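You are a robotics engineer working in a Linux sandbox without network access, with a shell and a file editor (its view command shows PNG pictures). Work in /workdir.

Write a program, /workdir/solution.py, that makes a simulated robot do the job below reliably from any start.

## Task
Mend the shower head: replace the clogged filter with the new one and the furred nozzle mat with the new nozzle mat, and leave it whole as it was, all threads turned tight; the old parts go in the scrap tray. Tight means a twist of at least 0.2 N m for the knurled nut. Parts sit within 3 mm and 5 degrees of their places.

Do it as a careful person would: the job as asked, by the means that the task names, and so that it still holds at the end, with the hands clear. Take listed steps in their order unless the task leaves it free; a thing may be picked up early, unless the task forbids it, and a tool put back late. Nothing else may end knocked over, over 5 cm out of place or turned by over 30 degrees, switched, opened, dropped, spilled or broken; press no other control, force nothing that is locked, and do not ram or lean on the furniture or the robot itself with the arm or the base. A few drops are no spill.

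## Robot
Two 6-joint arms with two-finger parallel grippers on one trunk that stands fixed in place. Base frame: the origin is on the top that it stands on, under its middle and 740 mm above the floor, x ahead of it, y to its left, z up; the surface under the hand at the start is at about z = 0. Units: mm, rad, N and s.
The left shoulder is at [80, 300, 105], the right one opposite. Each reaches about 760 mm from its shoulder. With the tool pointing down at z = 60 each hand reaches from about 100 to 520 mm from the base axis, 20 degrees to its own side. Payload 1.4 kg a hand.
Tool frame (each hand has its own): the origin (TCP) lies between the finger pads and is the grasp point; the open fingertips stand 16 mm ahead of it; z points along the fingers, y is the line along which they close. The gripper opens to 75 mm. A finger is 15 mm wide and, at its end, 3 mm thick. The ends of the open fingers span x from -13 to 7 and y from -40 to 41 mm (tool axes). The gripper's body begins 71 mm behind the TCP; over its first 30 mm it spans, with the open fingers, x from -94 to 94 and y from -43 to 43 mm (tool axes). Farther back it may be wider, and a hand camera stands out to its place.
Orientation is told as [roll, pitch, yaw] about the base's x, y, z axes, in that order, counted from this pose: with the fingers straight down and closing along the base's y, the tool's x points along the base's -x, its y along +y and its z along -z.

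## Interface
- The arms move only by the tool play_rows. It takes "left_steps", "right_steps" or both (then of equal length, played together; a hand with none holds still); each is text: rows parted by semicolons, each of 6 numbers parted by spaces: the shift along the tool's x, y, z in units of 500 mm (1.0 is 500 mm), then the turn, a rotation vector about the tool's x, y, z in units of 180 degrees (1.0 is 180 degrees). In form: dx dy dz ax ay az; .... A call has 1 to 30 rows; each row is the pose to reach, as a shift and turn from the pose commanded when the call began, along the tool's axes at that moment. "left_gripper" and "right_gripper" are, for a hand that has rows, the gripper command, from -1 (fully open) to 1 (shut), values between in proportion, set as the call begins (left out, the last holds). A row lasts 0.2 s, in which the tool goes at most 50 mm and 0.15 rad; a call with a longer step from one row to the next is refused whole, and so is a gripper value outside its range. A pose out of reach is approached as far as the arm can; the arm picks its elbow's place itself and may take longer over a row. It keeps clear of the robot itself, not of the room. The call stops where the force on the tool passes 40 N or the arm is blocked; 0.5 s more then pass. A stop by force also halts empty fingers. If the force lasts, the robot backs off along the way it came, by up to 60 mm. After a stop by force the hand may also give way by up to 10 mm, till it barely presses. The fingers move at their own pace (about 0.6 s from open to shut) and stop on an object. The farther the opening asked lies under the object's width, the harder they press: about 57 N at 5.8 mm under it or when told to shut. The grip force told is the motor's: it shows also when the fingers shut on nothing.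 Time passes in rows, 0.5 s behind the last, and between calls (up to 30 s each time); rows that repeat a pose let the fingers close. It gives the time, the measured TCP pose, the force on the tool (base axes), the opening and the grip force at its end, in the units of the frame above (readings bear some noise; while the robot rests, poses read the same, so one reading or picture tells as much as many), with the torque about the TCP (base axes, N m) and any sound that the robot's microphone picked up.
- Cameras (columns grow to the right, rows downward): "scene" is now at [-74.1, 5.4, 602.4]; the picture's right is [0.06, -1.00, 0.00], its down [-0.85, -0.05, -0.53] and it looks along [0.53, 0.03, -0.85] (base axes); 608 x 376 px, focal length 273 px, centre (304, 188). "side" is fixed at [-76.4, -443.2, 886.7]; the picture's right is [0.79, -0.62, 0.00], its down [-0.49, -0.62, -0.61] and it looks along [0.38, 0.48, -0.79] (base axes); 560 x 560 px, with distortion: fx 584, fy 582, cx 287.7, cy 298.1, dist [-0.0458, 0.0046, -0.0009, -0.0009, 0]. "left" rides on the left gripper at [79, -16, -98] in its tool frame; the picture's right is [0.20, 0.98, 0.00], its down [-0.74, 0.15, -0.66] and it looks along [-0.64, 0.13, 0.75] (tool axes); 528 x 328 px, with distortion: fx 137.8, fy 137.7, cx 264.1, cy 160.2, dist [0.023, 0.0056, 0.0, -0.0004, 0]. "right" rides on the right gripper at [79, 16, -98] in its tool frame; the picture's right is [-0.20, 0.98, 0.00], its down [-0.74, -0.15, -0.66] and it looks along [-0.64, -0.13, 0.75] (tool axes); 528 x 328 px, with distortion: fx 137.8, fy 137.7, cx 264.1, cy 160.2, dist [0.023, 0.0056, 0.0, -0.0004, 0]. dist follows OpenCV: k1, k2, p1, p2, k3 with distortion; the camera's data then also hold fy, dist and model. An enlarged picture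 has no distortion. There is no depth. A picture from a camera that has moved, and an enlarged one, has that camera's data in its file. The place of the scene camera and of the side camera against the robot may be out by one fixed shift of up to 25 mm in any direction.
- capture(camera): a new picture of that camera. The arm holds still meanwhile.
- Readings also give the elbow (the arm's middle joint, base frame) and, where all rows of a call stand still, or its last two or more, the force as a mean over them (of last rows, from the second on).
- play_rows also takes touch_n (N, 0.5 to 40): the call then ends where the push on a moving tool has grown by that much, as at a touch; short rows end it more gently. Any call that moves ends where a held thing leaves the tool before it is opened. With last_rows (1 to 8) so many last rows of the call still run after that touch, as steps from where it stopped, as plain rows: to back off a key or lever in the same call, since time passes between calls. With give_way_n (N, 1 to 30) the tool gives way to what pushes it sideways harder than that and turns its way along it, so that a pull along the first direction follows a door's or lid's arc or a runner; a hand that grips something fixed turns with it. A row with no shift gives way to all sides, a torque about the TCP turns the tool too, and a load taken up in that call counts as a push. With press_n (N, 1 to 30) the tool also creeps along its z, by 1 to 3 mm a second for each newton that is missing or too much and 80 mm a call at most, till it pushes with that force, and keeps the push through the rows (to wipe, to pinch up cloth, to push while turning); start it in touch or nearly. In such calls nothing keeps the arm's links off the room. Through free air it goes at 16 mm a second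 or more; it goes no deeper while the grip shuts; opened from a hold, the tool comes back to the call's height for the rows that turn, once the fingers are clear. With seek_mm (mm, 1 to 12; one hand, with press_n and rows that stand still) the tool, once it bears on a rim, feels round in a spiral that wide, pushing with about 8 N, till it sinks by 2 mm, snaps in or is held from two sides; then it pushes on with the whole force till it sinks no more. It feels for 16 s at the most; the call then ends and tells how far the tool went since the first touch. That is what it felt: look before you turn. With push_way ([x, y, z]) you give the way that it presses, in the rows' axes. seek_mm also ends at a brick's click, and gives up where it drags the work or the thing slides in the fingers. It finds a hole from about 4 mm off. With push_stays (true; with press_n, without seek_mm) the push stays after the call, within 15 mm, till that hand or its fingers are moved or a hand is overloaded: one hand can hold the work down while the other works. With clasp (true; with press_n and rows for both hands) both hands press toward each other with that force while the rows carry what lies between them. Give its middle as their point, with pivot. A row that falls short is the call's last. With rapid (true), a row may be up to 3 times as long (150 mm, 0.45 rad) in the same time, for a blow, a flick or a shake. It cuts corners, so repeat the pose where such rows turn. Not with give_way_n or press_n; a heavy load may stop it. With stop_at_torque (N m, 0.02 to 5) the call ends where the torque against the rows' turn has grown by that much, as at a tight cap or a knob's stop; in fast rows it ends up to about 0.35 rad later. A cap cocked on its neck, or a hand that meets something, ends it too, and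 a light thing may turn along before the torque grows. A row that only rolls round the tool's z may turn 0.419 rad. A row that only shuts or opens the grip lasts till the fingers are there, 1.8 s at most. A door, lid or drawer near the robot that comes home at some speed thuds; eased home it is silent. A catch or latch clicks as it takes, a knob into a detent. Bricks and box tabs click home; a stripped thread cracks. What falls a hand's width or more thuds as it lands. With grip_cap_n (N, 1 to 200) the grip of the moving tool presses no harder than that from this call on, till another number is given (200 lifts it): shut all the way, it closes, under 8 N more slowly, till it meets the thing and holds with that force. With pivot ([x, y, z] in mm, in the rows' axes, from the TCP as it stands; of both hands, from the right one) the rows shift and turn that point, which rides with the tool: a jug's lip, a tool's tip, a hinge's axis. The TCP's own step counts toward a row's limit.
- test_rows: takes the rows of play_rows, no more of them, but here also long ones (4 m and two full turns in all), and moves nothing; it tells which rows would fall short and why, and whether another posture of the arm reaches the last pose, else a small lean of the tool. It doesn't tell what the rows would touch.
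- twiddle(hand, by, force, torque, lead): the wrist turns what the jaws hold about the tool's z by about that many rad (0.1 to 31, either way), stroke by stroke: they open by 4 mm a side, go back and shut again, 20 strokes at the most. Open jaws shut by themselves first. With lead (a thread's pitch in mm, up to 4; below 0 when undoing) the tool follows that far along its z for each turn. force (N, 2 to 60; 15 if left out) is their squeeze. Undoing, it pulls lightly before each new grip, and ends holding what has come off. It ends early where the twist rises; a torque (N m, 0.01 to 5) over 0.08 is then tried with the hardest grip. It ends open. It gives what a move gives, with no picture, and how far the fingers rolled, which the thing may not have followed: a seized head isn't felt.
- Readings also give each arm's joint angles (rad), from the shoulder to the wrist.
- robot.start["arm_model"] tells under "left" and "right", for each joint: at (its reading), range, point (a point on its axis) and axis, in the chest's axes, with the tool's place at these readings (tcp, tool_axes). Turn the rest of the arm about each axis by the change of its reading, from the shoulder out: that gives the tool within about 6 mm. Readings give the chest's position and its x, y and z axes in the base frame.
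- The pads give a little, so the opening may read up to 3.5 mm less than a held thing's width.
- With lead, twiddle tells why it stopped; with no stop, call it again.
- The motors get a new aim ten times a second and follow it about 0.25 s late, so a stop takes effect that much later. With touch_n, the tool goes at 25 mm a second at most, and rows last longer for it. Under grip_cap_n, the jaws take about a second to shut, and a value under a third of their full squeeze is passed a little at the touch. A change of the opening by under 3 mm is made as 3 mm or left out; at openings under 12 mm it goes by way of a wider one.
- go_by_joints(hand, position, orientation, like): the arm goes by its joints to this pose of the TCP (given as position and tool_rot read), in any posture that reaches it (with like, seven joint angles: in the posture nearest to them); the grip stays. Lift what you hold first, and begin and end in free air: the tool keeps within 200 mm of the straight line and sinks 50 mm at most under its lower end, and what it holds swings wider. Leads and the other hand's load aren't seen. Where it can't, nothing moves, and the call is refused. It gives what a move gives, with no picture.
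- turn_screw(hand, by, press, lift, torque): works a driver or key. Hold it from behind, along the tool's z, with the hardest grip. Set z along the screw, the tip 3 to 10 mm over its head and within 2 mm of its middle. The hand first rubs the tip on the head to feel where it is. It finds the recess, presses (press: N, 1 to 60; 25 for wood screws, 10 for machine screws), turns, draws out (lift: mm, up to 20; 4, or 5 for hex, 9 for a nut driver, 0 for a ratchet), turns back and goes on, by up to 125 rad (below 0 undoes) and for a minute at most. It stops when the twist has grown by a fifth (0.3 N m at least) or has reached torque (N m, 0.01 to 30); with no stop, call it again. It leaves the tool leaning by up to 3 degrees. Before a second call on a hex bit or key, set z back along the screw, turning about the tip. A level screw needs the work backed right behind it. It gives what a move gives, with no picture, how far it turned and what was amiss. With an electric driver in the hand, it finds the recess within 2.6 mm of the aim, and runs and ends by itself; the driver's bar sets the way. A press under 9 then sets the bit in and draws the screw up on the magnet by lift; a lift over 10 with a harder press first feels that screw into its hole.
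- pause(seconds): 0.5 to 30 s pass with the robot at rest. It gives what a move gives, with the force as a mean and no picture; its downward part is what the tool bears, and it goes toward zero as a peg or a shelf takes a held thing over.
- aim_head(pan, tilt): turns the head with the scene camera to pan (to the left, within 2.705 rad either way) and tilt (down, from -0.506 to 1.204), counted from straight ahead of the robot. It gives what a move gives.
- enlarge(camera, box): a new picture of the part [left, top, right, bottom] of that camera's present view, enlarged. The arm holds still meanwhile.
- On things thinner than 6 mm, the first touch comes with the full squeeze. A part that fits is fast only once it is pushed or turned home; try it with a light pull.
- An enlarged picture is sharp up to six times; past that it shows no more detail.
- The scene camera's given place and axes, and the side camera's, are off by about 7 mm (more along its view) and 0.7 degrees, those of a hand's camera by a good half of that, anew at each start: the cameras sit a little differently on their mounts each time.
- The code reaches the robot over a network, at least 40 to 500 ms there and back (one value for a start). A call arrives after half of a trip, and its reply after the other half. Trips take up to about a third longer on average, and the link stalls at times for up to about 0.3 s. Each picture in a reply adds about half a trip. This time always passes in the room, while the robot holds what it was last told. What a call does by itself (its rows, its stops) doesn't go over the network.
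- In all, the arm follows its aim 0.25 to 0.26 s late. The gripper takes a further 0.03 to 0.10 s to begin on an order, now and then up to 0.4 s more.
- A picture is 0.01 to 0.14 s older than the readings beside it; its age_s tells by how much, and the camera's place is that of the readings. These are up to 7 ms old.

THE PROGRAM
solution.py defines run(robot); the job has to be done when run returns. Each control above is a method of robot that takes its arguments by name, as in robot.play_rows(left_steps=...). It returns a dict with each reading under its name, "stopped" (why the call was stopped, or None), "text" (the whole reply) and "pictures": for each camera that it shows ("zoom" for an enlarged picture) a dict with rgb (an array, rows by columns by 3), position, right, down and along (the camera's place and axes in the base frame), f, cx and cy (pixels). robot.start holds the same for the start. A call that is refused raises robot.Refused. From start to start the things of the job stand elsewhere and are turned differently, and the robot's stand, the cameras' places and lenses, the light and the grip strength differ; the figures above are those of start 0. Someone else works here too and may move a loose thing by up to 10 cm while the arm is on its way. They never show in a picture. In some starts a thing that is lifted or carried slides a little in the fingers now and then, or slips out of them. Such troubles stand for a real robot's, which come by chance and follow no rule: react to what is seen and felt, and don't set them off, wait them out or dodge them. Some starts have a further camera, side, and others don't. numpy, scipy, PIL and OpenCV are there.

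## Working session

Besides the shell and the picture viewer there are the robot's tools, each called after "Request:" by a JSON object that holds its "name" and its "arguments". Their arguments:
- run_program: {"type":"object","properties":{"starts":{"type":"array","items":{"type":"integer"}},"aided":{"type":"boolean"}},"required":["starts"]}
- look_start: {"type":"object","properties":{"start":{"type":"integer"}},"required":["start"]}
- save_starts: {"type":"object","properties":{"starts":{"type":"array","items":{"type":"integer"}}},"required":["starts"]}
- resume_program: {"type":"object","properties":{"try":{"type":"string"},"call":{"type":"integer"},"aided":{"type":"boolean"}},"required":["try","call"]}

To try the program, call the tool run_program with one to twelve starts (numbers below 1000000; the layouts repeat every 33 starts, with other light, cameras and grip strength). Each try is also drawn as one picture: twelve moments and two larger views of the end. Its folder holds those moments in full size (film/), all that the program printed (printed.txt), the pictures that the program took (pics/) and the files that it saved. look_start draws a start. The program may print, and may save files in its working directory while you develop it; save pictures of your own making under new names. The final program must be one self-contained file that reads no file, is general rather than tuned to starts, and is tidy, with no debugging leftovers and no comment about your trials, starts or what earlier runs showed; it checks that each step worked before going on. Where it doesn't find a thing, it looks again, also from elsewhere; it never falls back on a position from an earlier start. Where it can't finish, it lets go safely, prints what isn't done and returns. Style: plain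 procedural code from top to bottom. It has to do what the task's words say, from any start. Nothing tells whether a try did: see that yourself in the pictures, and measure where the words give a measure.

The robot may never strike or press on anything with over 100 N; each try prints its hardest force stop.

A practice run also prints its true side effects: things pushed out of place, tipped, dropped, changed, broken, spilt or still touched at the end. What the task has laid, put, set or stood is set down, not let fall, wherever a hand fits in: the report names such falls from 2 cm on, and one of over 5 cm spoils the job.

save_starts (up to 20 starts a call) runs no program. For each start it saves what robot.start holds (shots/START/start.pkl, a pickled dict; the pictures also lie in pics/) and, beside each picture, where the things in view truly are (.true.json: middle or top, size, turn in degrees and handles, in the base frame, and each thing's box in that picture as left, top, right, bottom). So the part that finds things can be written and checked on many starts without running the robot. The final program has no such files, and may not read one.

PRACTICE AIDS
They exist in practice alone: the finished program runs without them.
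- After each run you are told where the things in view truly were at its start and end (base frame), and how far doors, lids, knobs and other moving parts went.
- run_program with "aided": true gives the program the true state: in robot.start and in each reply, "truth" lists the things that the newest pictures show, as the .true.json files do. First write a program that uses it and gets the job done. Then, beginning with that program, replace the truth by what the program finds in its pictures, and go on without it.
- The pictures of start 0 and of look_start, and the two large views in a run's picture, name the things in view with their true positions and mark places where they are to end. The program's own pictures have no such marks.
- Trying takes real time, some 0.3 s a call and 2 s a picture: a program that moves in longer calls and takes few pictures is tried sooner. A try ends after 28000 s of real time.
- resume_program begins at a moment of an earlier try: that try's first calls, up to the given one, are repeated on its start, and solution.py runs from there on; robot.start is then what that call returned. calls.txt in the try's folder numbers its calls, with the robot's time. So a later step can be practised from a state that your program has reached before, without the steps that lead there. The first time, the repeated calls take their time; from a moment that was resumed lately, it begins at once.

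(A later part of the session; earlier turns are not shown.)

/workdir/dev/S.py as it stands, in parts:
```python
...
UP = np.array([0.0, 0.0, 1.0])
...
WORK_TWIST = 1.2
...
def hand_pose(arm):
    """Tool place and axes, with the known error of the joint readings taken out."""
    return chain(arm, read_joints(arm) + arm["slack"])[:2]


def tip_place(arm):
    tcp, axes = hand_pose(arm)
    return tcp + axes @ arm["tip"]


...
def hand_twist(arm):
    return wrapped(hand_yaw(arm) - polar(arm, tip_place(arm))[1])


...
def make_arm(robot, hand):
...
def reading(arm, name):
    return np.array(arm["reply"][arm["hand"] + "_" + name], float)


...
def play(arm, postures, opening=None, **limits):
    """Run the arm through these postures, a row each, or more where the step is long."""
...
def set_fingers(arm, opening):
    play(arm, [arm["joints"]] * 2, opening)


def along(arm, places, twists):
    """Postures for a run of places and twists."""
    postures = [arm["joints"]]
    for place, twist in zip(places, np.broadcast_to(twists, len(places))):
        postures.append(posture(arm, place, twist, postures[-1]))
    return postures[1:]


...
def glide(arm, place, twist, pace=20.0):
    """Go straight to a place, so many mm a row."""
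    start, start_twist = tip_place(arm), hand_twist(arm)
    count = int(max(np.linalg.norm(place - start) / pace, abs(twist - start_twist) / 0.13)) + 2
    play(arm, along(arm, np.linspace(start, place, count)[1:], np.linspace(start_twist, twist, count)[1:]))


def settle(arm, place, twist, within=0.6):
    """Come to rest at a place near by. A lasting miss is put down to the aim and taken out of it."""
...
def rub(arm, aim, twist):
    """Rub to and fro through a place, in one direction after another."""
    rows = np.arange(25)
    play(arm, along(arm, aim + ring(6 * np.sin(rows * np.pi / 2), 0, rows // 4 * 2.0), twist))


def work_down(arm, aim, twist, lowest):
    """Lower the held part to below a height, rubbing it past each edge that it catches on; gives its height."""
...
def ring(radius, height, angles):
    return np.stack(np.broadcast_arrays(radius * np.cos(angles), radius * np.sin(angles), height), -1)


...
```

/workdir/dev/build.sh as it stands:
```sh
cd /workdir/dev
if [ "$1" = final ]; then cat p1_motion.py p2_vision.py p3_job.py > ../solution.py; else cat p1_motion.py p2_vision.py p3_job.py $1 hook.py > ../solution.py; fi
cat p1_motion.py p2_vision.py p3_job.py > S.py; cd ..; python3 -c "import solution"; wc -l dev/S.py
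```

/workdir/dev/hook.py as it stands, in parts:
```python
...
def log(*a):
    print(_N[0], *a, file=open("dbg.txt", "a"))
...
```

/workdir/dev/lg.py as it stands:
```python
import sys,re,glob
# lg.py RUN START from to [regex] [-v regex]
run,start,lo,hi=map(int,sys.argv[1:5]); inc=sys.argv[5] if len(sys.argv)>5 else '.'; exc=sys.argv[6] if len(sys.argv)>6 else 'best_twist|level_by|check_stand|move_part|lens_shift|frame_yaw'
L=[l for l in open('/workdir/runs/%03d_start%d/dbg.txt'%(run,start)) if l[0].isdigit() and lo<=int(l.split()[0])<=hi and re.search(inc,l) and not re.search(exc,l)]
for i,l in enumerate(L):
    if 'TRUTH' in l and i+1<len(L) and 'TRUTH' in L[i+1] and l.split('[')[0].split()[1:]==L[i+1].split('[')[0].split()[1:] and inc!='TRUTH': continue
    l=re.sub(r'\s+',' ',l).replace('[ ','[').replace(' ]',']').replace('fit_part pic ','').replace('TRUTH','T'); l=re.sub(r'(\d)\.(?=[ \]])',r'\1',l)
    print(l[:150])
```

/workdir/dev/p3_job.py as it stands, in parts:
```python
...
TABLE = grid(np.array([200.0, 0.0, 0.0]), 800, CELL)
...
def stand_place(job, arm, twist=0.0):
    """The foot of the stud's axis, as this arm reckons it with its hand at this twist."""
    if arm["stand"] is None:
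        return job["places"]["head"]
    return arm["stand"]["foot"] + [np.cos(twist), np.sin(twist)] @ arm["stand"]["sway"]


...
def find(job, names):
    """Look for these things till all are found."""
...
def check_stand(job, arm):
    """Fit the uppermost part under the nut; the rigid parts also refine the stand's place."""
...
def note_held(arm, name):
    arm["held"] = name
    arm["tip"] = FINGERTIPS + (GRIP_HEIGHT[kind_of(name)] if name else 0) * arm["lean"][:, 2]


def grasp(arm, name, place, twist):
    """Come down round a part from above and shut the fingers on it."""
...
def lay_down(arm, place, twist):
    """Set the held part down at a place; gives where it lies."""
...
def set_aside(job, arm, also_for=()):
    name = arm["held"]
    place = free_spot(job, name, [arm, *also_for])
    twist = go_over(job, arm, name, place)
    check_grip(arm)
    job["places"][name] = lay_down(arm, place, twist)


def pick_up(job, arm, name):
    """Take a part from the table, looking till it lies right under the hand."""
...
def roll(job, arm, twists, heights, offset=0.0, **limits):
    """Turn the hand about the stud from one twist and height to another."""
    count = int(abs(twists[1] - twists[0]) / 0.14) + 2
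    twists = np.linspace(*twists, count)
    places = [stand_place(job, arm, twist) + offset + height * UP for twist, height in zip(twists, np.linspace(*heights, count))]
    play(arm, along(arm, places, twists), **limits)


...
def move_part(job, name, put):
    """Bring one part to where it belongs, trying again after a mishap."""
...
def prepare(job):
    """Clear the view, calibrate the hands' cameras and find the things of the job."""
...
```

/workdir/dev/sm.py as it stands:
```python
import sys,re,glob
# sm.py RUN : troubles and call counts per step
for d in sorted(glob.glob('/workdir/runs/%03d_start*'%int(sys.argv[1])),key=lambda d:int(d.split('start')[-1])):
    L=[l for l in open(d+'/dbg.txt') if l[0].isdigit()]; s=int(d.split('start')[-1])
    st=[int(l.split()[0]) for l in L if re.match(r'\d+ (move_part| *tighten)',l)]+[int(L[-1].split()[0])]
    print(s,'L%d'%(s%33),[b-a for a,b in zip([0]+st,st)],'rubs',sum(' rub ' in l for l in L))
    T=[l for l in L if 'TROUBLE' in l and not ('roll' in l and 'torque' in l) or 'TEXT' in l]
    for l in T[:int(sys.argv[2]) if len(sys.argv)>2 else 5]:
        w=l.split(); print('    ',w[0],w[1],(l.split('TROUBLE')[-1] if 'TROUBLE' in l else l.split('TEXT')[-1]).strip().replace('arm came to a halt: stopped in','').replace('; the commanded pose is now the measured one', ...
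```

Request:
{"name": "run_program", "arguments": {"starts": [35,37,47,53,62,33,39,64], "aided": true}}

```text
start 35: the program ran to its end; ended at 1100 s after 464 calls; force stops 0; side effects: none; picture: runs/020_start35/film.png
truly, at the start (base frame, mm): new filter middle [8.0, -127.0, 5.0], turned -166.0 degrees; new nozzle mat middle [330.0, -205.0, 8.0], turned -154.0 degrees; face frame middle [113.0, -116.0, 89.0], turned 84.0 degrees; knurled nut middle [113.0, -116.0, 105.0], turned 84.0 degrees; furred nozzle mat middle [113.0, -116.0, 85.0], turned 84.0 degrees; scrap tray top [223.0, 102.0, 4.0], turned 87.0 degrees; scrap tray middle [223.0, 102.0, 13.0], turned 87.0 degrees
truly, at the end (base frame, mm): new filter middle [113.0, -116.0, 73.0], turned -15.0 degrees; new nozzle mat middle [114.0, -116.0, 85.0], turned -96.0 degrees; face frame middle [113.0, -116.0, 89.0], turned 83.0 degrees; knurled nut middle [113.0, -116.0, 105.0], turned -112.0 degrees; clogged filter middle [219.0, 37.0, 9.0], turned 152.0 degrees; furred nozzle mat middle [223.0, 122.0, 12.0], turned 72.0 degrees; scrap tray top [223.0, 102.0, 4.0], turned 87.0 degrees; scrap tray middle [223.0, 102.0, 13.0], turned 87.0 degrees
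The shower head is mended.

start 37: the program ran to its end; ended at 1120 s after 469 calls; force stops 0; side effects: none; picture: runs/020_start37/film.png
truly, at the start (base frame, mm): new filter middle [151.0, 172.0, 5.0], turned 106.0 degrees; new nozzle mat middle [290.0, 336.0, 8.0], turned 125.0 degrees; face frame middle [278.0, 64.0, 89.0], turned -94.0 degrees; knurled nut middle [278.0, 64.0, 105.0], turned -94.0 degrees; furred nozzle mat middle [278.0, 64.0, 85.0], turned -94.0 degrees; scrap tray top [242.0, -193.0, 4.0], turned -104.0 degrees; scrap tray middle [242.0, -193.0, 13.0], turned -104.0 degrees; shower head leaflet middle [598.0, 94.0, 133.0], turned -100.0 degrees
truly, at the end (base frame, mm): new filter middle [277.0, 64.0, 73.0], turned 114.0 degrees; new nozzle mat middle [278.0, 64.0, 85.0], turned 86.0 degrees; face frame middle [278.0, 63.0, 89.0], turned -94.0 degrees; knurled nut middle [278.0, 64.0, 105.0], turned -48.0 degrees; clogged filter middle [255.0, -133.0, 9.0], turned -2.0 degrees; furred nozzle mat middle [236.0, -214.0, 12.0], turned -125.0 degrees; scrap tray top [242.0, -193.0, 4.0], turned -104.0 degrees; scrap tray middle [242.0, -193.0, 13.0], turned -104.0 degrees; shower head leaflet middle [598.0, 94.0, 133.0], turned -100.0 degrees
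The shower head is mended.

start 47: the program ran to its end; ended at 1158 s after 511 calls; force stops 0; side effects: none; picture: runs/020_start47/film.png
truly, at the start (base frame, mm): new filter middle [154.0, 211.0, 5.0], turned 99.0 degrees; new nozzle mat middle [317.0, 47.0, 8.0], turned 162.0 degrees; face frame middle [272.0, -103.0, 89.0], turned -95.0 degrees; knurled nut middle [272.0, -103.0, 105.0], turned -95.0 degrees; furred nozzle mat middle [272.0, -103.0, 85.0], turned -95.0 degrees; scrap tray top [382.0, -270.0, 4.0], turned -103.0 degrees; scrap tray middle [382.0, -270.0, 13.0], turned -103.0 degrees; shower head leaflet middle [634.0, -67.0, 133.0], turned -100.0 degrees
truly, at the end (base frame, mm): new filter middle [273.0, -103.0, 73.0], turned -6.0 degrees; new nozzle mat middle [272.0, -103.0, 85.0], turned 145.0 degrees; face frame middle [272.0, -103.0, 89.0], turned -95.0 degrees; knurled nut middle [272.0, -103.0, 105.0], turned -40.0 degrees; clogged filter middle [372.0, -327.0, 9.0], turned 11.0 degrees; furred nozzle mat middle [383.0, -249.0, 12.0], turned -127.0 degrees; scrap tray top [382.0, -270.0, 4.0], turned -103.0 degrees; scrap tray middle [382.0, -270.0, 13.0], turned -103.0 degrees
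The shower head is mended.

start 53: the program ran to its end; ended at 1113 s after 565 calls; force stops 0; side effects: none; picture: runs/020_start53/film.png
truly, at the start (base frame, mm): new filter middle [268.0, -110.0, 5.0], turned -115.0 degrees; new nozzle mat middle [310.0, 172.0, 8.0], turned -24.0 degrees; face frame middle [202.0, -52.0, 89.0], turned -96.0 degrees; knurled nut middle [202.0, -52.0, 105.0], turned -96.0 degrees; furred nozzle mat middle [202.0, -52.0, 85.0], turned -96.0 degrees; scrap tray top [245.0, -288.0, 4.0], turned -115.0 degrees; scrap tray middle [245.0, -288.0, 13.0], turned -115.0 degrees; shower head leaflet middle [540.0, -61.0, 133.0], turned -102.0 degrees
truly, at the end (base frame, mm): new filter middle [202.0, -53.0, 73.0], turned -99.0 degrees; new nozzle mat middle [202.0, -52.0, 85.0], turned 85.0 degrees; face frame middle [202.0, -52.0, 89.0], turned -96.0 degrees; knurled nut middle [202.0, -52.0, 105.0], turned 10.0 degrees; clogged filter middle [271.0, -230.0, 9.0], turned -176.0 degrees; furred nozzle mat middle [239.0, -307.0, 12.0], turned -155.0 degrees; scrap tray top [245.0, -288.0, 4.0], turned -115.0 degrees; scrap tray middle [245.0, -288.0, 13.0], turned -115.0 degrees; shower head leaflet middle [540.0, -61.0, 133.0], turned -102.0 degrees
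The shower head is mended.

start 62: the program ran to its end; ended at 1588 s after 765 calls; force stops 0; side effects: none; picture: runs/020_start62/film.png
truly, at the start (base frame, mm): new filter middle [416.0, 163.0, 5.0], turned -133.0 degrees; new nozzle mat middle [211.0, 146.0, 8.0], turned -63.0 degrees; face frame middle [273.0, -7.0, 89.0], turned -86.0 degrees; knurled nut middle [273.0, -7.0, 105.0], turned -86.0 degrees; furred nozzle mat middle [273.0, -7.0, 85.0], turned -86.0 degrees; scrap tray top [349.0, -237.0, 4.0], turned -79.0 degrees; scrap tray middle [349.0, -237.0, 13.0], turned -79.0 degrees; shower head leaflet middle [638.0, -53.0, 133.0], turned -90.0 degrees
truly, at the end (base frame, mm): new filter middle [272.0, -8.0, 73.0], turned -106.0 degrees; new nozzle mat middle [273.0, -8.0, 85.0], turned -79.0 degrees; face frame middle [273.0, -8.0, 89.0], turned -73.0 degrees; knurled nut middle [204.0, -74.0, 13.0], turned 111.0 degrees; clogged filter middle [337.0, -164.0, 9.0], turned -152.0 degrees; furred nozzle mat middle [351.0, -256.0, 12.0], turned -130.0 degrees; scrap tray top [349.0, -237.0, 4.0], turned -79.0 degrees; scrap tray middle [349.0, -237.0, 13.0], turned -79.0 degrees
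Not done: tightening the nut, because the fingers do not get the nut.

start 33: the program ran to its end; ended at 1136 s after 568 calls; force stops 0; side effects: none; picture: runs/020_start33/film.png
truly, at the start (base frame, mm): new filter middle [228.0, 116.0, 5.0], turned 20.0 degrees; new nozzle mat middle [418.0, 229.0, 8.0], turned -94.0 degrees; face frame middle [283.0, -13.0, 89.0], turned -90.0 degrees; knurled nut middle [283.0, -13.0, 105.0], turned -90.0 degrees; furred nozzle mat middle [283.0, -13.0, 85.0], turned -90.0 degrees; scrap tray top [300.0, -274.0, 4.0], turned -117.0 degrees; scrap tray middle [300.0, -274.0, 13.0], turned -117.0 degrees; shower head leaflet middle [619.0, 89.0, 133.0], turned -94.0 degrees
truly, at the end (base frame, mm): new filter middle [283.0, -14.0, 73.0], turned 5.0 degrees; new nozzle mat middle [283.0, -13.0, 85.0], turned 148.0 degrees; face frame middle [283.0, -13.0, 89.0], turned -84.0 degrees; knurled nut middle [283.0, -13.0, 105.0], turned 34.0 degrees; clogged filter middle [329.0, -213.0, 9.0], turned -166.0 degrees; furred nozzle mat middle [291.0, -294.0, 12.0], turned -140.0 degrees; scrap tray top [300.0, -274.0, 4.0], turned -117.0 degrees; scrap tray middle [300.0, -274.0, 13.0], turned -117.0 degrees; shower head leaflet middle [619.0, 89.0, 133.0], turned -94.0 degrees
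The shower head is mended.

start 39: the program ran to its end; ended at 431 s after 214 calls; force stops 0; side effects: none; picture: runs/020_start39/film.png
truly, at the start (base frame, mm): new filter middle [422.0, 22.0, 5.0], turned 101.0 degrees; new nozzle mat middle [327.0, 231.0, 8.0], turned -20.0 degrees; face frame middle [297.0, 16.0, 89.0], turned -84.0 degrees; knurled nut middle [297.0, 16.0, 105.0], turned -84.0 degrees; furred nozzle mat middle [297.0, 16.0, 85.0], turned -84.0 degrees; scrap tray top [261.0, -227.0, 4.0], turned -55.0 degrees; scrap tray middle [261.0, -227.0, 13.0], turned -55.0 degrees; shower head leaflet middle [614.0, -40.0, 133.0], turned -91.0 degrees
truly, at the end (base frame, mm): new filter middle [422.0, 22.0, 5.0], turned 101.0 degrees; new nozzle mat middle [327.0, 231.0, 8.0], turned -20.0 degrees; face frame middle [162.0, -59.0, 8.0], turned -146.0 degrees; knurled nut middle [224.0, 167.0, 8.0], turned 7.0 degrees; furred nozzle mat middle [288.0, 14.0, 111.0], turned -119.0 degrees; scrap tray top [261.0, -227.0, 4.0], turned -55.0 degrees; scrap tray middle [261.0, -227.0, 13.0], turned -55.0 degrees
Not done: scrapping the furred mat, scrapping the clogged filter, fitting the new filter, fitting the new mat, refitting the frame, tightening the nut, because the bowl is not seen on the stand.

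start 64: the program ran to its end; ended at 1024 s after 1087 calls; force stops 0; side effects: none; picture: runs/020_start64/film.png
truly, at the start (base frame, mm): new filter middle [65.0, 148.0, 5.0], turned -55.0 degrees; new nozzle mat middle [295.0, 255.0, 8.0], turned -52.0 degrees; face frame middle [260.0, 44.0, 89.0], turned -96.0 degrees; knurled nut middle [260.0, 44.0, 105.0], turned -96.0 degrees; furred nozzle mat middle [260.0, 44.0, 85.0], turned -96.0 degrees; scrap tray top [290.0, -158.0, 4.0], turned -86.0 degrees; scrap tray middle [290.0, -158.0, 13.0], turned -86.0 degrees; shower head leaflet middle [623.0, 123.0, 133.0], turned -99.0 degrees
truly, at the end (base frame, mm): new filter middle [260.0, 45.0, 73.0], turned 92.0 degrees; new nozzle mat middle [260.0, 45.0, 85.0], turned -95.0 degrees; face frame middle [260.0, 44.0, 89.0], turned -96.0 degrees; knurled nut middle [260.0, 44.0, 105.0], turned -70.0 degrees; clogged filter middle [287.0, -93.0, 9.0], turned -152.0 degrees; furred nozzle mat middle [293.0, -182.0, 12.0], turned -127.0 degrees; scrap tray top [290.0, -158.0, 4.0], turned -86.0 degrees; scrap tray middle [290.0, -158.0, 13.0], turned -86.0 degrees; shower head leaflet middle [623.0, 123.0, 133.0], turned -99.0 degrees
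The shower head is mended.
```

```bash
cd /workdir/dev; python3 sm.py 20 6
```

```text
33 L0 [32, 118, 25, 31, 29, 45, 70, 37, 101, 73] rubs 2
35 L2 [32, 112, 28, 31, 27, 47, 45, 39, 29, 67] rubs 3
37 L4 [32, 116, 29, 35, 28, 48, 41, 35, 29, 70] rubs 3
39 L6 [46, 115, 27, 22] rubs 0
     192 check_stand the mat is not seen on the stand
     194 check_stand the bowl is not seen on the stand
     196 check_stand the bowl is not seen on the stand
     198 check_stand the bowl is not seen on the stand
     200 check_stand the bowl is not seen on the stand
     202 check_stand the bowl is not seen on the stand
47 L14 [32, 111, 27, 32, 26, 89, 45, 35, 30, 77] rubs 3
53 L20 [39, 112, 27, 31, 28, 88, 87, 39, 34, 73] rubs 3
     241 pick_up the new filter is not where it was thought to be
62 L29 [39, 111, 27, 36, 31, 48, 45, 39, 256, 12, 116] rubs 4
     536 start_nut the nut's thread does not take
     631 TEXT ['heard: thud']
     644 tighten the fingers do not get the nut
     658 take_off the fingers do not get the nut
     672 take_off the fingers do not get the nut
     687 take_off the fingers do not get the nut
64 L31 [32, 115, 27, 38, 27, 668, 42, 32, 31, 69] rubs 3
     374 go_over the right arm does not reach the place of the new filter
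     509 go_over the right arm does not reach the place of the new filter
     644 go_over the right arm does not reach the place of the new filter
     779 go_over the right arm does not reach the place of the new filter
```

```bash
cd /workdir/dev; python3 lg.py 20 39 160 194 '.' 'check_stand|lens_shift|frame_yaw|pic -> $|fit_part' | cut -c1-120; echo; python3 lg.py 20 62 376 432 '.' 'check_stand|lens_shift|frame_yaw|pic -> $|level_by' | cut -c1-125; echo; python3 lg.py 20 62 618 634 '.' 'check_stand|lens_shift|frame_yaw|pic -> $|level_by' | cut -c1-125
```

```text
160 T knurled nut [224, 167, 8, 7, 0] 
161 move_part frame set_aside 
161 choose_taker L frame -> L 
161 take_off L frame 
168 settle L [301.2 23.5 103.4] 1.20 1.50 -> at[299.9 23.6 104.6] F[0 -0 1] Tz0.01 o52.0 g0 
173 settle L [301.2 23.5 89.9] 1.20 1.00 -> at[299.5 21.9 90.1] F[4 -2 1] Tz-0.01 o52.0 g0 
174 grasp L frame [301.2 23.5 81.4] 1.20 -> at[300.1 23.4 89.6] F[-0 0 -0] Tz0.00 o34.2 g55 
175 T face frame [299, 16, 125, -84, 0] 
175 T furred nozzle mat [298, 16, 112, -85, 10] 
175 set_aside L 
176 T furred nozzle mat [298, 16, 111, -85, 10] 
176 free_spot frame (L) -> [164 -56 0] 
177 T furred nozzle mat [298, 16, 111, -85, 11] 
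178 T face frame [163, -60, 115, -145, 18] 
178 T furred nozzle mat [288, 14, 111, -119, 41] 
178 go_over L frame [164 -56 0] -> 0.73 
179 check_grip L -> fit[169.9 -56.1 103.2] tilt[-4.9 -3.3] 0.39 tip[-4.6 -0.4 30.6] lean[2.7 -5.3] spin96.5 
185 T face frame [161, -59, 20, -146, 11] 
186 sink L [164 -56 18] 0.73 -30.00 -> 8.15 at[165.8 -54.4 8.5] F[-0 2 -0] Tz-0.03 o33.0 g55 
187 T face frame [162, -59, 8, -146, 0] 
188 move_part old mat scrap 
188 choose_taker R old mat -> R 
188 take_off R old mat 
192 T clogged filter [298, 16, 73, -81, 0] 
192 recover old mat 
194 recover old mat 

376 bowl [276.8 -1.9 69.7] 4 0 -> fit[283.3 1.3 67.2] tilt[0.7 0.8] 0.46 
376 mat [276.8 -1.9 79.7] 4 0 -> fit[280.4 -6.6 78.6] tilt[5.1 4.3] 0.44 
376 frame [276.8 -1.9 82.7] 4 0 -> fit[277.5 -1.5 82.7] tilt[0.4 0.7] 0.75 
376 mat [276.8 -1.9 98.7] 4 0 -> fit[273.4 -4.8 98.3] tilt[-2.5 1.4] 0.39 
376 frame [276.8 -1.9 86.7] 4 0 -> fit[277.5 -1.5 82.7] tilt[0.4 0.7] 0.76 
376 move_part nut fasten 
376 choose_taker L nut -> L 
376 pick_up L nut 
378 go_over L nut [331.1 211.7 0] -> 1.17 
380 nut [331.1 211.7 0] 60 20 -> fit[329.3 212 3.4] tilt[-0.8 2.9] 0.96 
382 nut [329.3 212 3.4] 25 12 -> fit[329.9 212 2.2] tilt[-0.8 2.1] 1.00 
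386 settle L [329.9 212 24.2] 1.17 1.50 -> at[328.7 211.8 23.8] F[-0 0 0] Tz0.01 o44.0 g0 
388 settle L [329.9 212 4.7] 1.17 1.00 -> at[329.1 212.2 4.6] F[1 -0 1] Tz0.00 o44.0 g0 
389 T knurled nut [328, 211, 8, 21, 0] 
389 grasp L nut [329.9 212 2.2] 1.17 -> at[329 212 4.6] F[0 -0 1] Tz0.03 o25.7 g52 
390 T knurled nut [327, 212, 29, 21, 0] 
391 nut [327.8 211.8 23.9] 12 8 -> fit[328.9 213.7 21.1] tilt[0.8 1] 0.86 
391 check_grip L -> fit[328.9 213.7 21.1] tilt[0.8 1] 0.86 tip[-1.7 0.4 21.3] lean[0 0] spin-2.0 
391 start_nut L 
392 T knurled nut [273, -7, 132, 4, 0] 
393 nut [276.5 -2.3 125.6] 12 8 -> fit[261.1 -15.7 120.6] tilt[0.1 2.7] 0.83 
393 check_grip L -> fit[261.1 -15.7 120.6] tilt[0.1 2.7] 0.83 tip[18.4 -2.9 26.3] lean[0 0] spin-2.0 
397 T knurled nut [289, 7, 125, 4, 1] 
397 settle L [277.3 -1.7 114] 1.50 -> at[277.3 -1.9 113.6] F[-1 0 -1] Tz-0.02 o25.7 g52 
402 T knurled nut [288, 8, 109, 4, 1] 
402 sink L [277.3 -1.7 114] 1.50 98.50 -> 97.61 at[276 -1.3 97.6] F[-0 0 -1] Tz-0.01 o25.7 g52 
403 T knurled nut [261, -25, 105, -168, 3] 
403 roll L (1.50 -1.50) (92.11 91.11) [0 0 0] -> at[279.8 -5.8 95.3] F[1 -4 3] Tz0.02 o25.7 g52 
404 T knurled nut [260, -23, 105, -168, 3] 
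404 roll L (-1.50 -1.50) (91.11 95.11) [0 0 0] -> at[279.2 -2.7 95.4] F[0 1 -1] Tz-0.01 o25.7 g52 
405 T knurled nut [259, -24, 115, -168, 2] 
405 comes_off L -> True at[279.3 -2.7 104.5] F[-2 3 -2] Tz0.01 o25.7 g52 
406 T knurled nut [286, 6, 136, 4, 0] 
407 nut [276.4 -2.7 124.2] 12 8 -> fit[267 -11.4 120.3] tilt[1 0.7] 1.00 
407 check_grip L -> fit[267 -11.4 120.3] tilt[1 0.7] 1.00 tip[31 -5.3 30.2] lean[0 0] spin-2.0 
409 T knurled nut [297, 17, 129, 4, 1] 
409 settle L [276.2 -0.7 114] 1.50 -> at[276.7 -0.5 113.9] F[-1 0 -1] Tz-0.02 o25.7 g52 
414 T knurled nut [297, 18, 113, 4, 1] 
414 sink L [276.2 -0.7 114] 1.50 98.50 -> 97.61 at[275 -0.5 97.6] F[0 -1 0] Tz0.00 o25.7 g52 
415 T knurled nut [248, -32, 104, -168, 1] 
415 roll L (1.50 -1.50) (92.10 91.10) [-1 1 0] -> at[275.5 -0.9 90.5] F[-2 4 -4] Tz0.04 o25.7 g52 
416 T knurled nut [249, -33, 108, -168, 2] 
416 roll L (-1.50 -1.50) (91.10 95.10) [-1 1 0] -> at[276.2 -2.5 94.3] F[-1 1 -2] Tz0.01 o25.7 g52 
417 T knurled nut [248, -34, 113, -168, 2] 
417 comes_off L -> True at[276.1 -3.3 99.5] F[-2 2 -2] Tz0.01 o25.7 g52 
418 T knurled nut [296, 14, 139, 4, 1] 
420 nut [276.6 -3.2 123.6] 12 8 -> fit[268.5 -9.2 120.7] tilt[1.5 0.7] 0.93 
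420 check_grip L -> fit[268.5 -9.2 120.7] tilt[1.5 0.7] 0.93 tip[41.1 -6 33.1] lean[0 0] spin-2.0 
422 T knurled nut [306, 20, 132, 4, 0] 
422 settle L [277.5 -3.7 114] 1.50 -> at[277.1 -3.9 113.9] F[1 -1 -1] Tz0.00 o25.7 g52 
428 T knurled nut [306, 20, 113, 4, 1] 
428 sink L [277.5 -3.7 114] 1.50 98.50 -> 95.41 at[275.8 -3.8 95.4] F[-0 -1 -0] Tz0.01 o25.7 g52 
429 T knurled nut [241, -42, 104, -168, 1] 
429 roll L (1.50 -1.50) (89.90 88.90) [0.2 -2 0] -> at[277.1 -3.7 87.9] F[-2 5 -4] Tz0.03 o25.7 g52 
430 T knurled nut [241, -43, 107, -168, 2] 
430 roll L (-1.50 -1.50) (88.90 92.90) [0.2 -2 0] -> at[276.5 -5 91.7] F[-1 2 -2] Tz0.03 o25.7 g52 
431 T knurled nut [241, -43, 113, -168, 2] 
431 comes_off L -> True at[276 -5 96.8] F[-2 5 -3] Tz0.00 o25.7 g51 
432 T knurled nut [305, 20, 142, 4, 2] 

620 T knurled nut [333, 39, 133, 5, 1] 
620 settle L [280 -3.4 114] 1.50 -> at[279.4 -3.4 113.9] F[1 0 -1] Tz-0.03 o25.7 g52 
626 T knurled nut [333, 40, 114, 5, 0] 
626 sink L [280 -3.4 114] 1.50 98.50 -> 94.67 at[278.8 -3.1 94.7] F[2 -2 1] Tz0.02 o25.7 g52 
627 T knurled nut [225, -64, 104, -167, 2] 
627 roll L (1.50 -1.50) (89.17 88.17) [2.7 -1.7 0] -> at[282.1 -3.8 88] F[-2 5 -2] Tz0.04 o25.7 g52 
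628 T knurled nut [225, -64, 106, -167, 2] 
628 roll L (-1.50 -1.50) (88.17 92.17) [2.7 -1.7 0] -> at[281.2 -4.6 90.2] F[-1 1 -1] Tz0.02 o25.7 g52 
630 T knurled nut [224, -63, 107, -167, 2] 
630 comes_off L -> False at[281.5 -4.2 90.8] F[1 -1 -0] Tz0.01 o25.7 g52 
631 T knurled nut [204, -74, 13, 111, 85] 
631 TEXT ['heard: thud'] 
632 tighten L 
634 roll L (-1.33 1.50) (131.17 106.00) -> at[276.4 -1.8 106.2] F[-2 2 -2] Tz-0.05 o49.7 g0 
```

```bash
cd /workdir/dev; cat > t23.py <<'E'
import re,glob,sys,numpy as np
for d in sorted(glob.glob('/workdir/runs/017_*')+glob.glob('/workdir/runs/020_*')):
    L=open(d+'/dbg.txt').read()
    i=L.find('move_part nut set_aside'); j=max(L.find('move_part nut fasten'),L.find('move_part nut start_nut'),L.find('move_part  nut fasten'),L.find('move_part  nut start_nut'))
    if j<0: continue
    h=re.search(r'sink .*? -> (.*?) at',L)[1]; t0=re.search(r'check_grip.*?tip\[(.*?)\]',L)[1]
    f=re.findall(r'pic nut .*? -> fit\[(.*?)\]',L[j:])[:2]; t1=re.search(r'check_grip.*?tip\[(.*?)\]',L[j:])[1]
    print(d[-11:],'laid',h,'seen',[x.split()[2] for x in f],'tip0',' '.join(t0.split()),'| tip1',' '.join(t1.split()),'| tries',L[j:].count('comes_off'),re.findall(r'sink .*?\] \S+ (\S+) -> (\S+)',L[j:])[:3])
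E
python3 t23.py
cat > x2.py <<'E'

def _z(arm,n):
    r=arm['robot'].capture(camera=arm['hand']); t={t['name']:t for t in r['truth'] if 'centre' in t}
    return (t[n]['centre'][2],t[n]['tilt']) if n in t else None
def run(robot):
    job = {"robot": robot, "arms": [make_arm(robot, "left"), make_arm(robot, "right")],
           "stack": ["old filter", "old mat", "frame", "nut"], "places": {}, "false leads": [], "failed grips": [],
           "scene shift": np.zeros(3), "bare": np.zeros(TABLE.shape[:2], bool), "tall": np.zeros(TABLE.shape[:2], bool)}
    prepare(job); arm=job['main']; rng=np.random.default_rng(int(abs(job['places']['head'][0])))
    move_part(job,'nut',set_aside)
    twist=WORK_TWIST*arm['side']; check_stand(job,arm); foot=stand_place(job,arm,twist)
    grasp(arm,'frame',foot+81*UP,twist); note_held(arm,'frame')
    for trial in range(30):
        style=trial%3; off=ring(rng.uniform(0,1.5),0,rng.uniform(0,6.3)); a=foot+off
        if style==0: glide(arm,a+100*UP,twist,3)
        else:
            rows=np.arange(49); sw=(0,3,5.5)[style]
            play(arm,along(arm,a+ring(sw*np.sin(rows*np.pi/2),81+rows*19/48,rows//4*2.0),twist))
        z=_z(arm,'furred nozzle mat'); rec=[z]
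        if z and z[0]>87:
            for k in range(2):
                rub(arm,a+100*UP,twist); z=_z(arm,'furred nozzle mat'); rec.append(z)
                if z[0]<87: break
        h=work_down(arm,foot+100*UP,twist,foot[2]+83.2)-foot[2]
        set_fingers(arm,45); settle(arm,foot+81*UP,twist,1.0); set_fingers(arm,0)
        log('EXP',style,rec,round(h,1))
E
sh build.sh x2.py
```

```text
017_start33 laid 3.73 seen ['5.2', '4.9'] tip0 1. 0.2 16.8 | tip1 -2.8 -0.2 19.3 | tries 2 [('102.30', '112.88'), ('102.30', '110.01')]
017_start38 laid -0.47 seen ['3.7', '1.3'] tip0 1.7 -0.4 17.2 | tip1 -1. -0.5 20. | tries 1 [('96.86', '106.09')]
017_start39 laid 1.22 seen ['4.8', '3.4'] tip0 2.7 -0.3 15.8 | tip1 -2.5 -0. 23.5 | tries 1 [('97.70', '105.02')]
017_start44 laid 0.01 seen ['1.9', '2.6'] tip0 0. -1. 17. | tip1 -0.4 -0.1 20.1 | tries 1 [('96.54', '108.11')]
017_start59 laid 2.96 seen ['5.2', '4.5'] tip0 3.6 -0.1 15.2 | tip1 -3.6 0.2 22.2 | tries 1 [('99.10', '106.47')]
017_start62 laid 4.33 seen ['9.2', '6.7'] tip0 1.4 0.6 17.8 | tip1 -2.1 0.4 22. | tries 1 [('101.25', '112.77')]
020_start33 laid 4.51 seen ['8.6', '6.4'] tip0 2.2 -0. 17.2 | tip1 -1.4 0.8 19.9 | tries 6 [('101.73', '108.57'), ('101.73', '116.72'), ('101.73', '116.85')]
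020_start35 laid 2.23 seen ['6.', '5.6'] tip0 0.4 -0.1 16.6 | tip1 -0.7 0.2 20.7 | tries 1 [('99.33', '110.59')]
020_start37 laid -1.63 seen ['1.1', '0.2'] tip0 4.1 0.3 15.2 | tip1 -1.5 0. 20.2 | tries 1 [('95.64', '107.60')]
020_start47 laid -1.10 seen ['3.3', '1.6'] tip0 0.7 0.2 17. | tip1 -2.2 0.2 21.8 | tries 1 [('95.56', '108.16')]
020_start53 laid -0.07 seen ['4.9', '3.5'] tip0 0.5 -0.2 16.7 | tip1 -4.6 -0.4 21.5 | tries 1 [('97.86', '108.22')]
020_start62 laid 0.34 seen ['3.4', '2.2'] tip0 5.1 -0.2 15.9 | tip1 -1.7 0.4 21.3 | tries 16 [('98.50', '97.61'), ('98.50', '97.61'), ('98.50', '95.41')]
020_start64 laid 0.62 seen ['3.6', '3.'] tip0 1.8 -0.2 16.6 | tip1 -0.7 -0.2 20.6 | tries 1 [('98.13', '109.74')]
1255 dev/S.py
```

Request:
{"name": "run_program", "arguments": {"starts": [39,44], "aided": true}}

```text
start 39: the program ran to its end; ended at 1584 s after 793 calls; force stops 0; side effects: rose face is still touched; picture: runs/021_start39/film.png
truly, at the start (base frame, mm): new filter middle [422.0, 22.0, 5.0], turned 101.0 degrees; new nozzle mat middle [327.0, 231.0, 8.0], turned -20.0 degrees; face frame middle [297.0, 16.0, 89.0], turned -84.0 degrees; knurled nut middle [297.0, 16.0, 105.0], turned -84.0 degrees; furred nozzle mat middle [297.0, 16.0, 85.0], turned -84.0 degrees; scrap tray top [261.0, -227.0, 4.0], turned -55.0 degrees; scrap tray middle [261.0, -227.0, 13.0], turned -55.0 degrees; shower head leaflet middle [614.0, -40.0, 133.0], turned -91.0 degrees
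truly, at the end (base frame, mm): new filter middle [422.0, 22.0, 5.0], turned 101.0 degrees; new nozzle mat middle [327.0, 231.0, 8.0], turned -20.0 degrees; face frame middle [297.0, 17.0, 89.0], turned -93.0 degrees; knurled nut middle [224.0, 167.0, 8.0], turned 4.0 degrees; furred nozzle mat middle [297.0, 16.0, 85.0], turned -93.0 degrees; scrap tray top [261.0, -227.0, 4.0], turned -55.0 degrees; scrap tray middle [261.0, -227.0, 13.0], turned -55.0 degrees; shower head leaflet middle [614.0, -40.0, 133.0], turned -91.0 degrees

start 44: the program ran to its end; ended at 1477 s after 751 calls; force stops 0; side effects: rose face is still touched; picture: runs/021_start44/film.png
truly, at the start (base frame, mm): new filter middle [210.0, -159.0, 5.0], turned -133.0 degrees; new nozzle mat middle [187.0, -6.0, 8.0], turned -41.0 degrees; face frame middle [356.0, -222.0, 89.0], turned -47.0 degrees; knurled nut middle [356.0, -222.0, 105.0], turned -47.0 degrees; furred nozzle mat middle [356.0, -222.0, 85.0], turned -47.0 degrees; scrap tray top [496.0, -408.0, 4.0], turned -69.0 degrees; scrap tray middle [496.0, -408.0, 13.0], turned -69.0 degrees; shower head leaflet middle [612.0, -133.0, 133.0], turned -35.0 degrees
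truly, at the end (base frame, mm): new filter middle [210.0, -159.0, 5.0], turned -133.0 degrees; new nozzle mat middle [187.0, -6.0, 8.0], turned -41.0 degrees; face frame middle [356.0, -221.0, 89.0], turned -46.0 degrees; knurled nut middle [326.0, -374.0, 8.0], turned -59.0 degrees; furred nozzle mat middle [356.0, -222.0, 85.0], turned -46.0 degrees; scrap tray top [496.0, -408.0, 4.0], turned -69.0 degrees; scrap tray middle [496.0, -408.0, 13.0], turned -69.0 degrees; shower head leaflet middle [612.0, -133.0, 133.0], turned -35.0 degrees
```

```bash
cd /workdir/dev; for s in 39 44; do echo == $s; grep EXP ../runs/021_start$s/dbg.txt | cut -d' ' -f3- | tr -d "',[]" | sed 's/\.0//g' | tr '\n' ';'; echo; done
```

```text
== 39
0 (97 5) (86 0) 81.2;1 (101 1) (101 1) (100 1) 79.9;2 (99 1) (103 1) (100 1) 80.7;0 (103 0) (100 1) (100 1) 81.2;1 (101 0) (98 1) (99 0) 82.6;2 (101 0) (100 0) (102 0) 80.7;0 (104 0) (100 1) (100 1) 80.7;1 (86 0) 81.5;2 (99 4) (96 6) (95 6) 80.6;0 (104 0) (103 0) (101 1) 80.1;1 (101 1) (94 6) (94 6) 81.3;2 (101 1) (98 1) (96 2) 81.6;0 (101 0) (100 0) (96 6) 81.4;1 (101 0) (102 0) (100 0) 80.1;2 (99 1) (97 2) (93 6) 80.9;0 (102 0) (100 1) (98 1) 80.7;1 (86 0) 78.8;2 (102 0) (99 1) (101 1) 81;0 (103 0) (102 0) (97 5) 79.6;1 (102 0) (101 1) (99 1) 79.5;2 (99 1) (100 1) (99 1) 80.6;0 (100 0) (101 1) (99 1) 81.6;1 (105 0) (101 0) (101 0) 80;2 (102 0) (100 1) (94 6) 81;0 (103 0) (96 3) (94 6) 81.8;1 (103 0) (104 0) (103 0) 80.6;2 (101 0) (102 1) (95 6) 81.7;0 (103 0) (100 1) (103 0) 79.4;1 (86 0) 79.3;2 (101 1) (101 0) (94 5) 80.4;
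== 44
0 (86 0) 80.8;1 (102 0) (102 1) (103 1) 79.9;2 (98 2) (96 6) (95 6) 82.1;0 (86 0) 80.6;1 (86 0) 80.3;2 (86 0) 81.3;0 (86 0) 81.3;1 (103 0) (101 0) (86 0) 80.5;2 (86 0) 79.2;0 (86 0) 80.8;1 (102 0) (103 1) (101 0) 81.5;2 (102 1) (101 1) (102 0) 81.1;0 (86 0) 83;1 (102 0) (101 0) (102 1) 79.9;2 (100 1) (100 1) (101 1) 80.8;0 (86 0) 80.1;1 (103 1) (102 1) (101 1) 79.4;2 (102 0) (102 0) (103 0) 79.5;0 (101 0) (101 1) (102 1) 80.4;1 (104 1) (97 6) (86 0) 79;2 (103 1) (102 1) (102 1) 79.3;0 (101 0) (101 1) (100 1) 82;1 (101 0) (101 0) (101 0) 81.1;2 (100 1) (101 1) (100 1) 81.5;0 (86 0) 80;1 (86 0) 82.4;2 (101 0) (102 0) (99 3) 80.7;0 (101 0) (100 0) (100 1) 81.3;1 (102 0) (99 2) (97 5) 80.6;2 (86 0) 79.8;
```

```bash
cd /workdir/dev
cat > x2.py <<'E'

def _t(arm):
    r=arm['robot'].capture(camera=arm['hand']); t={t['name']:t for t in r['truth'] if 'centre' in t}
    m,f=t.get('furred nozzle mat'),t.get('face frame')
    return (m and m['centre'][2], m and f and f['yaw']-m['yaw'])
def run(robot):
    job = {"robot": robot, "arms": [make_arm(robot, "left"), make_arm(robot, "right")],
           "stack": ["old filter", "old mat", "frame", "nut"], "places": {}, "false leads": [], "failed grips": [],
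           "scene shift": np.zeros(3), "bare": np.zeros(TABLE.shape[:2], bool), "tall": np.zeros(TABLE.shape[:2], bool)}
    prepare(job); arm=job['main']; rng=np.random.default_rng(int(abs(job['places']['head'][0])))
    move_part(job,'nut',set_aside)
    t0=twist=WORK_TWIST*arm['side']; check_stand(job,arm); foot=stand_place(job,arm,twist)
    grasp(arm,'frame',foot+81*UP,twist); note_held(arm,'frame')
    for trial in range(60):
        cap=(200,8)[trial%2]; pace=(3,20)[trial//2%2]
        if trial:
            set_fingers(arm,45); twist=t0+rng.uniform(-.2,.2); foot=stand_place(job,arm,twist); glide(arm,foot+82*UP,twist); settle(arm,foot+81*UP,twist,1.0)
            play(arm,[arm['joints']]*8,0,grip_cap_n=cap)
        p0=tip_place(arm); o=reading(arm,'opening'); y0=_t(arm)[1]
        glide(arm,foot+100*UP,twist,pace); z,y1=_t(arm); d=(tip_place(arm)-p0)@hand_pose(arm)[1]
        play(arm,[arm['joints']]*2,0,grip_cap_n=200)
        log('EXP',(cap,pace,float(o),y0,y1,z,round(float(d[0]),1),round(float(d[1]),1)))
        if trial>=32 and z>100: break
        h=work_down(arm,foot+96*UP,twist,foot[2]+83.2)-foot[2]
        if trial%2: roll(job,arm,(twist,twist+rng.uniform(-.25,.25)),(77,77))
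    glide(arm,foot+138*UP,twist,4); job['stack'].pop(); log('TAB',_t(arm))
    set_aside(job,arm)
    for k in range(4):
        pick_up(job,arm,'frame'); z=_t(arm); log('TAB',z)
        if z[0] and z[0]<10: break
        job['places']['frame']=lay_down(arm,tip_place(arm)*[1,1,0],hand_twist(arm))
E
sh build.sh x2.py
```

```text
1255 dev/S.py
```

Request:
{"name": "run_program", "arguments": {"starts": [39,44,33,38], "aided": true}}

```text
start 39: the program crashed; ended at 1116 s after 688 calls; force stops 0; side effects: none; picture: runs/022_start39/film.png
truly, at the start (base frame, mm): new filter middle [422.0, 22.0, 5.0], turned 101.0 degrees; new nozzle mat middle [327.0, 231.0, 8.0], turned -20.0 degrees; face frame middle [297.0, 16.0, 89.0], turned -84.0 degrees; knurled nut middle [297.0, 16.0, 105.0], turned -84.0 degrees; furred nozzle mat middle [297.0, 16.0, 85.0], turned -84.0 degrees; scrap tray top [261.0, -227.0, 4.0], turned -55.0 degrees; scrap tray middle [261.0, -227.0, 13.0], turned -55.0 degrees; shower head leaflet middle [614.0, -40.0, 133.0], turned -91.0 degrees
truly, at the end (base frame, mm): new filter middle [422.0, 22.0, 5.0], turned 101.0 degrees; new nozzle mat middle [327.0, 231.0, 8.0], turned -20.0 degrees; face frame middle [298.0, 17.0, 89.0], turned -59.0 degrees; knurled nut middle [225.0, 168.0, 8.0], turned 3.0 degrees; furred nozzle mat middle [297.0, 17.0, 85.0], turned -59.0 degrees; scrap tray top [261.0, -227.0, 4.0], turned -55.0 degrees; scrap tray middle [261.0, -227.0, 13.0], turned -55.0 degrees; shower head leaflet middle [614.0, -40.0, 133.0], turned -91.0 degrees
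Traceback (most recent call last):
  File "solution.py", line 1317, in run
    _run(_Spy(robot))
    ~~~~^^^^^^^^^^^^^
  File "solution.py", line 1276, in run
    play(arm,[arm['joints']]*2,0,grip_cap_n=200)
    ~~~~^^^^^^^^^^^^^^^^^^^^^^^^^^^^^^^^^^^^^^^^
  File "solution.py", line 202, in play
    raise Trouble("the %s arm came to a halt: %s" % (arm["hand"], reply["stopped"] or "out of reach"))
<run_path>.Trouble: the left arm came to a halt: stopped in row 1 (left hand): the held thing left the tool; the commanded pose is now the measured one

start 44: the program ran to its end; ended at 1343 s after 892 calls; force stops 0; side effects: none; picture: runs/022_start44/film.png
truly, at the start (base frame, mm): new filter middle [210.0, -159.0, 5.0], turned -133.0 degrees; new nozzle mat middle [187.0, -6.0, 8.0], turned -41.0 degrees; face frame middle [356.0, -222.0, 89.0], turned -47.0 degrees; knurled nut middle [356.0, -222.0, 105.0], turned -47.0 degrees; furred nozzle mat middle [356.0, -222.0, 85.0], turned -47.0 degrees; scrap tray top [496.0, -408.0, 4.0], turned -69.0 degrees; scrap tray middle [496.0, -408.0, 13.0], turned -69.0 degrees; shower head leaflet middle [612.0, -133.0, 133.0], turned -35.0 degrees
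truly, at the end (base frame, mm): new filter middle [210.0, -159.0, 5.0], turned -133.0 degrees; new nozzle mat middle [187.0, -6.0, 8.0], turned -41.0 degrees; face frame middle [242.0, -311.0, 8.0], turned 0.0 degrees; knurled nut middle [330.0, -375.0, 8.0], turned -58.0 degrees; furred nozzle mat middle [356.0, -221.0, 86.0], turned 17.0 degrees; scrap tray top [496.0, -408.0, 4.0], turned -69.0 degrees; scrap tray middle [496.0, -408.0, 13.0], turned -69.0 degrees; shower head leaflet middle [612.0, -133.0, 133.0], turned -35.0 degrees

start 33: the program ran to its end; ended at 1259 s after 837 calls; force stops 0; side effects: rose face is still touched; picture: runs/022_start33/film.png
truly, at the start (base frame, mm): new filter middle [228.0, 116.0, 5.0], turned 20.0 degrees; new nozzle mat middle [418.0, 229.0, 8.0], turned -94.0 degrees; face frame middle [283.0, -13.0, 89.0], turned -90.0 degrees; knurled nut middle [283.0, -13.0, 105.0], turned -90.0 degrees; furred nozzle mat middle [283.0, -13.0, 85.0], turned -90.0 degrees; scrap tray top [300.0, -274.0, 4.0], turned -117.0 degrees; scrap tray middle [300.0, -274.0, 13.0], turned -117.0 degrees; shower head leaflet middle [619.0, 89.0, 133.0], turned -94.0 degrees
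truly, at the end (base frame, mm): new filter middle [228.0, 116.0, 5.0], turned 20.0 degrees; new nozzle mat middle [418.0, 229.0, 8.0], turned -94.0 degrees; face frame middle [152.0, -104.0, 34.0], turned -116.0 degrees; knurled nut middle [404.0, -142.0, 8.0], turned -84.0 degrees; clogged filter middle [283.0, -14.0, 73.0], turned -114.0 degrees; furred nozzle mat middle [151.0, -104.0, 8.0], turned -109.0 degrees; scrap tray top [300.0, -274.0, 4.0], turned -117.0 degrees; scrap tray middle [300.0, -274.0, 13.0], turned -117.0 degrees; shower head leaflet middle [619.0, 89.0, 133.0], turned -94.0 degrees

start 38: the program crashed; ended at 1089 s after 628 calls; force stops 0; side effects: rose shell is still touched; picture: runs/022_start38/film.png
truly, at the start (base frame, mm): new filter middle [228.0, 147.0, 5.0], turned -35.0 degrees; new nozzle mat middle [144.0, 12.0, 8.0], turned -29.0 degrees; face frame middle [278.0, -110.0, 89.0], turned -95.0 degrees; knurled nut middle [278.0, -110.0, 105.0], turned -95.0 degrees; furred nozzle mat middle [278.0, -110.0, 85.0], turned -95.0 degrees; scrap tray top [345.0, -370.0, 4.0], turned -70.0 degrees; scrap tray middle [345.0, -370.0, 13.0], turned -70.0 degrees; shower head leaflet middle [620.0, -165.0, 133.0], turned -92.0 degrees
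truly, at the end (base frame, mm): new filter middle [228.0, 147.0, 5.0], turned -35.0 degrees; new nozzle mat middle [144.0, 12.0, 8.0], turned -29.0 degrees; face frame middle [278.0, -110.0, 89.0], turned -92.0 degrees; knurled nut middle [135.0, -111.0, 8.0], turned -27.0 degrees; furred nozzle mat middle [278.0, -111.0, 85.0], turned -88.0 degrees; scrap tray top [345.0, -370.0, 4.0], turned -70.0 degrees; scrap tray middle [345.0, -370.0, 13.0], turned -70.0 degrees; shower head leaflet middle [620.0, -165.0, 133.0], turned -92.0 degrees
Traceback (most recent call last):
  File "solution.py", line 1317, in run
    _run(_Spy(robot))
    ~~~~^^^^^^^^^^^^^
  File "solution.py", line 1275, in run
    glide(arm,foot+100*UP,twist,pace); z,y1=_t(arm); d=(tip_place(arm)-p0)@hand_pose(arm)[1]
    ~~~~~^^^^^^^^^^^^^^^^^^^^^^^^^^^^
  File "solution.py", line 226, in glide
    play(arm, along(arm, np.linspace(start, place, count)[1:], np.linspace(start_twist, twist, count)[1:]))
    ~~~~^^^^^^^^^^^^^^^^^^^^^^^^^^^^^^^^^^^^^^^^^^^^^^^^^^^^^^^^^^^^^^^^^^^^^^^^^^^^^^^^^^^^^^^^^^^^^^^^^^^
  File "solution.py", line 202, in play
    raise Trouble("the %s arm came to a halt: %s" % (arm["hand"], reply["stopped"] or "out of reach"))
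<run_path>.Trouble: the right arm came to a halt: stopped in row 7 (right hand): the held thing left the tool; the commanded pose is now the measured one
```

```bash
cd /workdir/dev; cat > t24.py <<'E'
import numpy as np,glob
A=[]
for s in (39,44,33,38):
    L=open('/workdir/runs/022_start%d/dbg.txt'%s).read().split('\n')
    a=np.array([eval(l.split('EXP')[1]) for l in L if 'EXP' in l],float); A.append(a)
    print(s,' '.join('%d%s'%(r[3],'*' if r[5]>88 else '') for r in a),[l.split('TAB')[1] for l in L if 'TAB' in l])
a=np.vstack(A); c=a[:,5]>88
for cap in(200,8):
    for p in(3,20): m=(a[:,0]==cap)&(a[:,1]==p); print(cap,p,c[m].sum(),m.sum())
print(sorted(a[c&(a[:,0]==200),2].round(1).tolist())); print(sorted(a[~c&(a[:,0]==200),2].round(1).tolist()))
print(np.abs(a[c,6:]).mean(0),np.abs(a[~c,6:]).mean(0))
E
python3 t24.py
```

```text
39 0* 0* 0* 0 0* 0* 0* 0* 0* 0* 0* 0* 0* 0* 0* 0* 0* 0* 0 0* 0* 0* 0* 0* 0* 0* []
44 0 0 0 0* 1 2 1 0 7* 6* 6* 7* 6 6 6* 7* 7* 6* 6* 7* 6* 6* 6* 6* 7* 6* 6* 6* 6* 7* 6* 6* 7 7* [' (86.0, 6.0)', ' (86.0, -17.0)', ' (86.0, -17.0)', ' (86.0, -17.0)', ' (86.0, -17.0)']
33 0* 0* 0* 0* -4 -4 -4 -3* -3* -3 -4* -3* -3* -3* -3* -3* -2 -5 -8 -6* -7 -6* -6 -6* -6* -6* -6 -6 -6* -7* -6* -8 -7 -7 -7* [' (140.0, -6.0)', ' (8.0, -7.0)']
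38 0 0* 0* -2 -6 -3* -6 -7* -16 -16 -15 -13 -13* -13* -12* -13* -10 -10* -8 -6* -6* -7* -6* -7* []
200 3 19 31
200 20 19 29
8 3 23 31
8 20 22 28
[32.7, 32.7, 32.7, 32.7, 32.7, 32.7, 32.7, 32.7, 32.8, 32.8, 32.8, 33.0, 33.5, 33.8, 33.8, 33.8, 33.9, 33.9, 34.0, 34.2, 34.2, 34.2, 34.5, 34.6, 34.7, 34.8, 34.8, 35.0, 35.0, 35.0, 35.0, 35.0, 35.1, 35.2, 35.2, 35.2, 35.2, 35.2]
[32.7, 32.7, 32.7, 32.8, 32.8, 32.8, 32.8, 32.8, 32.9, 34.3, 34.5, 34.5, 34.7, 34.8, 34.8, 35.0, 35.0, 35.1, 35.1, 35.1, 35.2, 35.2]
[0.44337349 0.66024096] [0.59722222 0.76388889]
```

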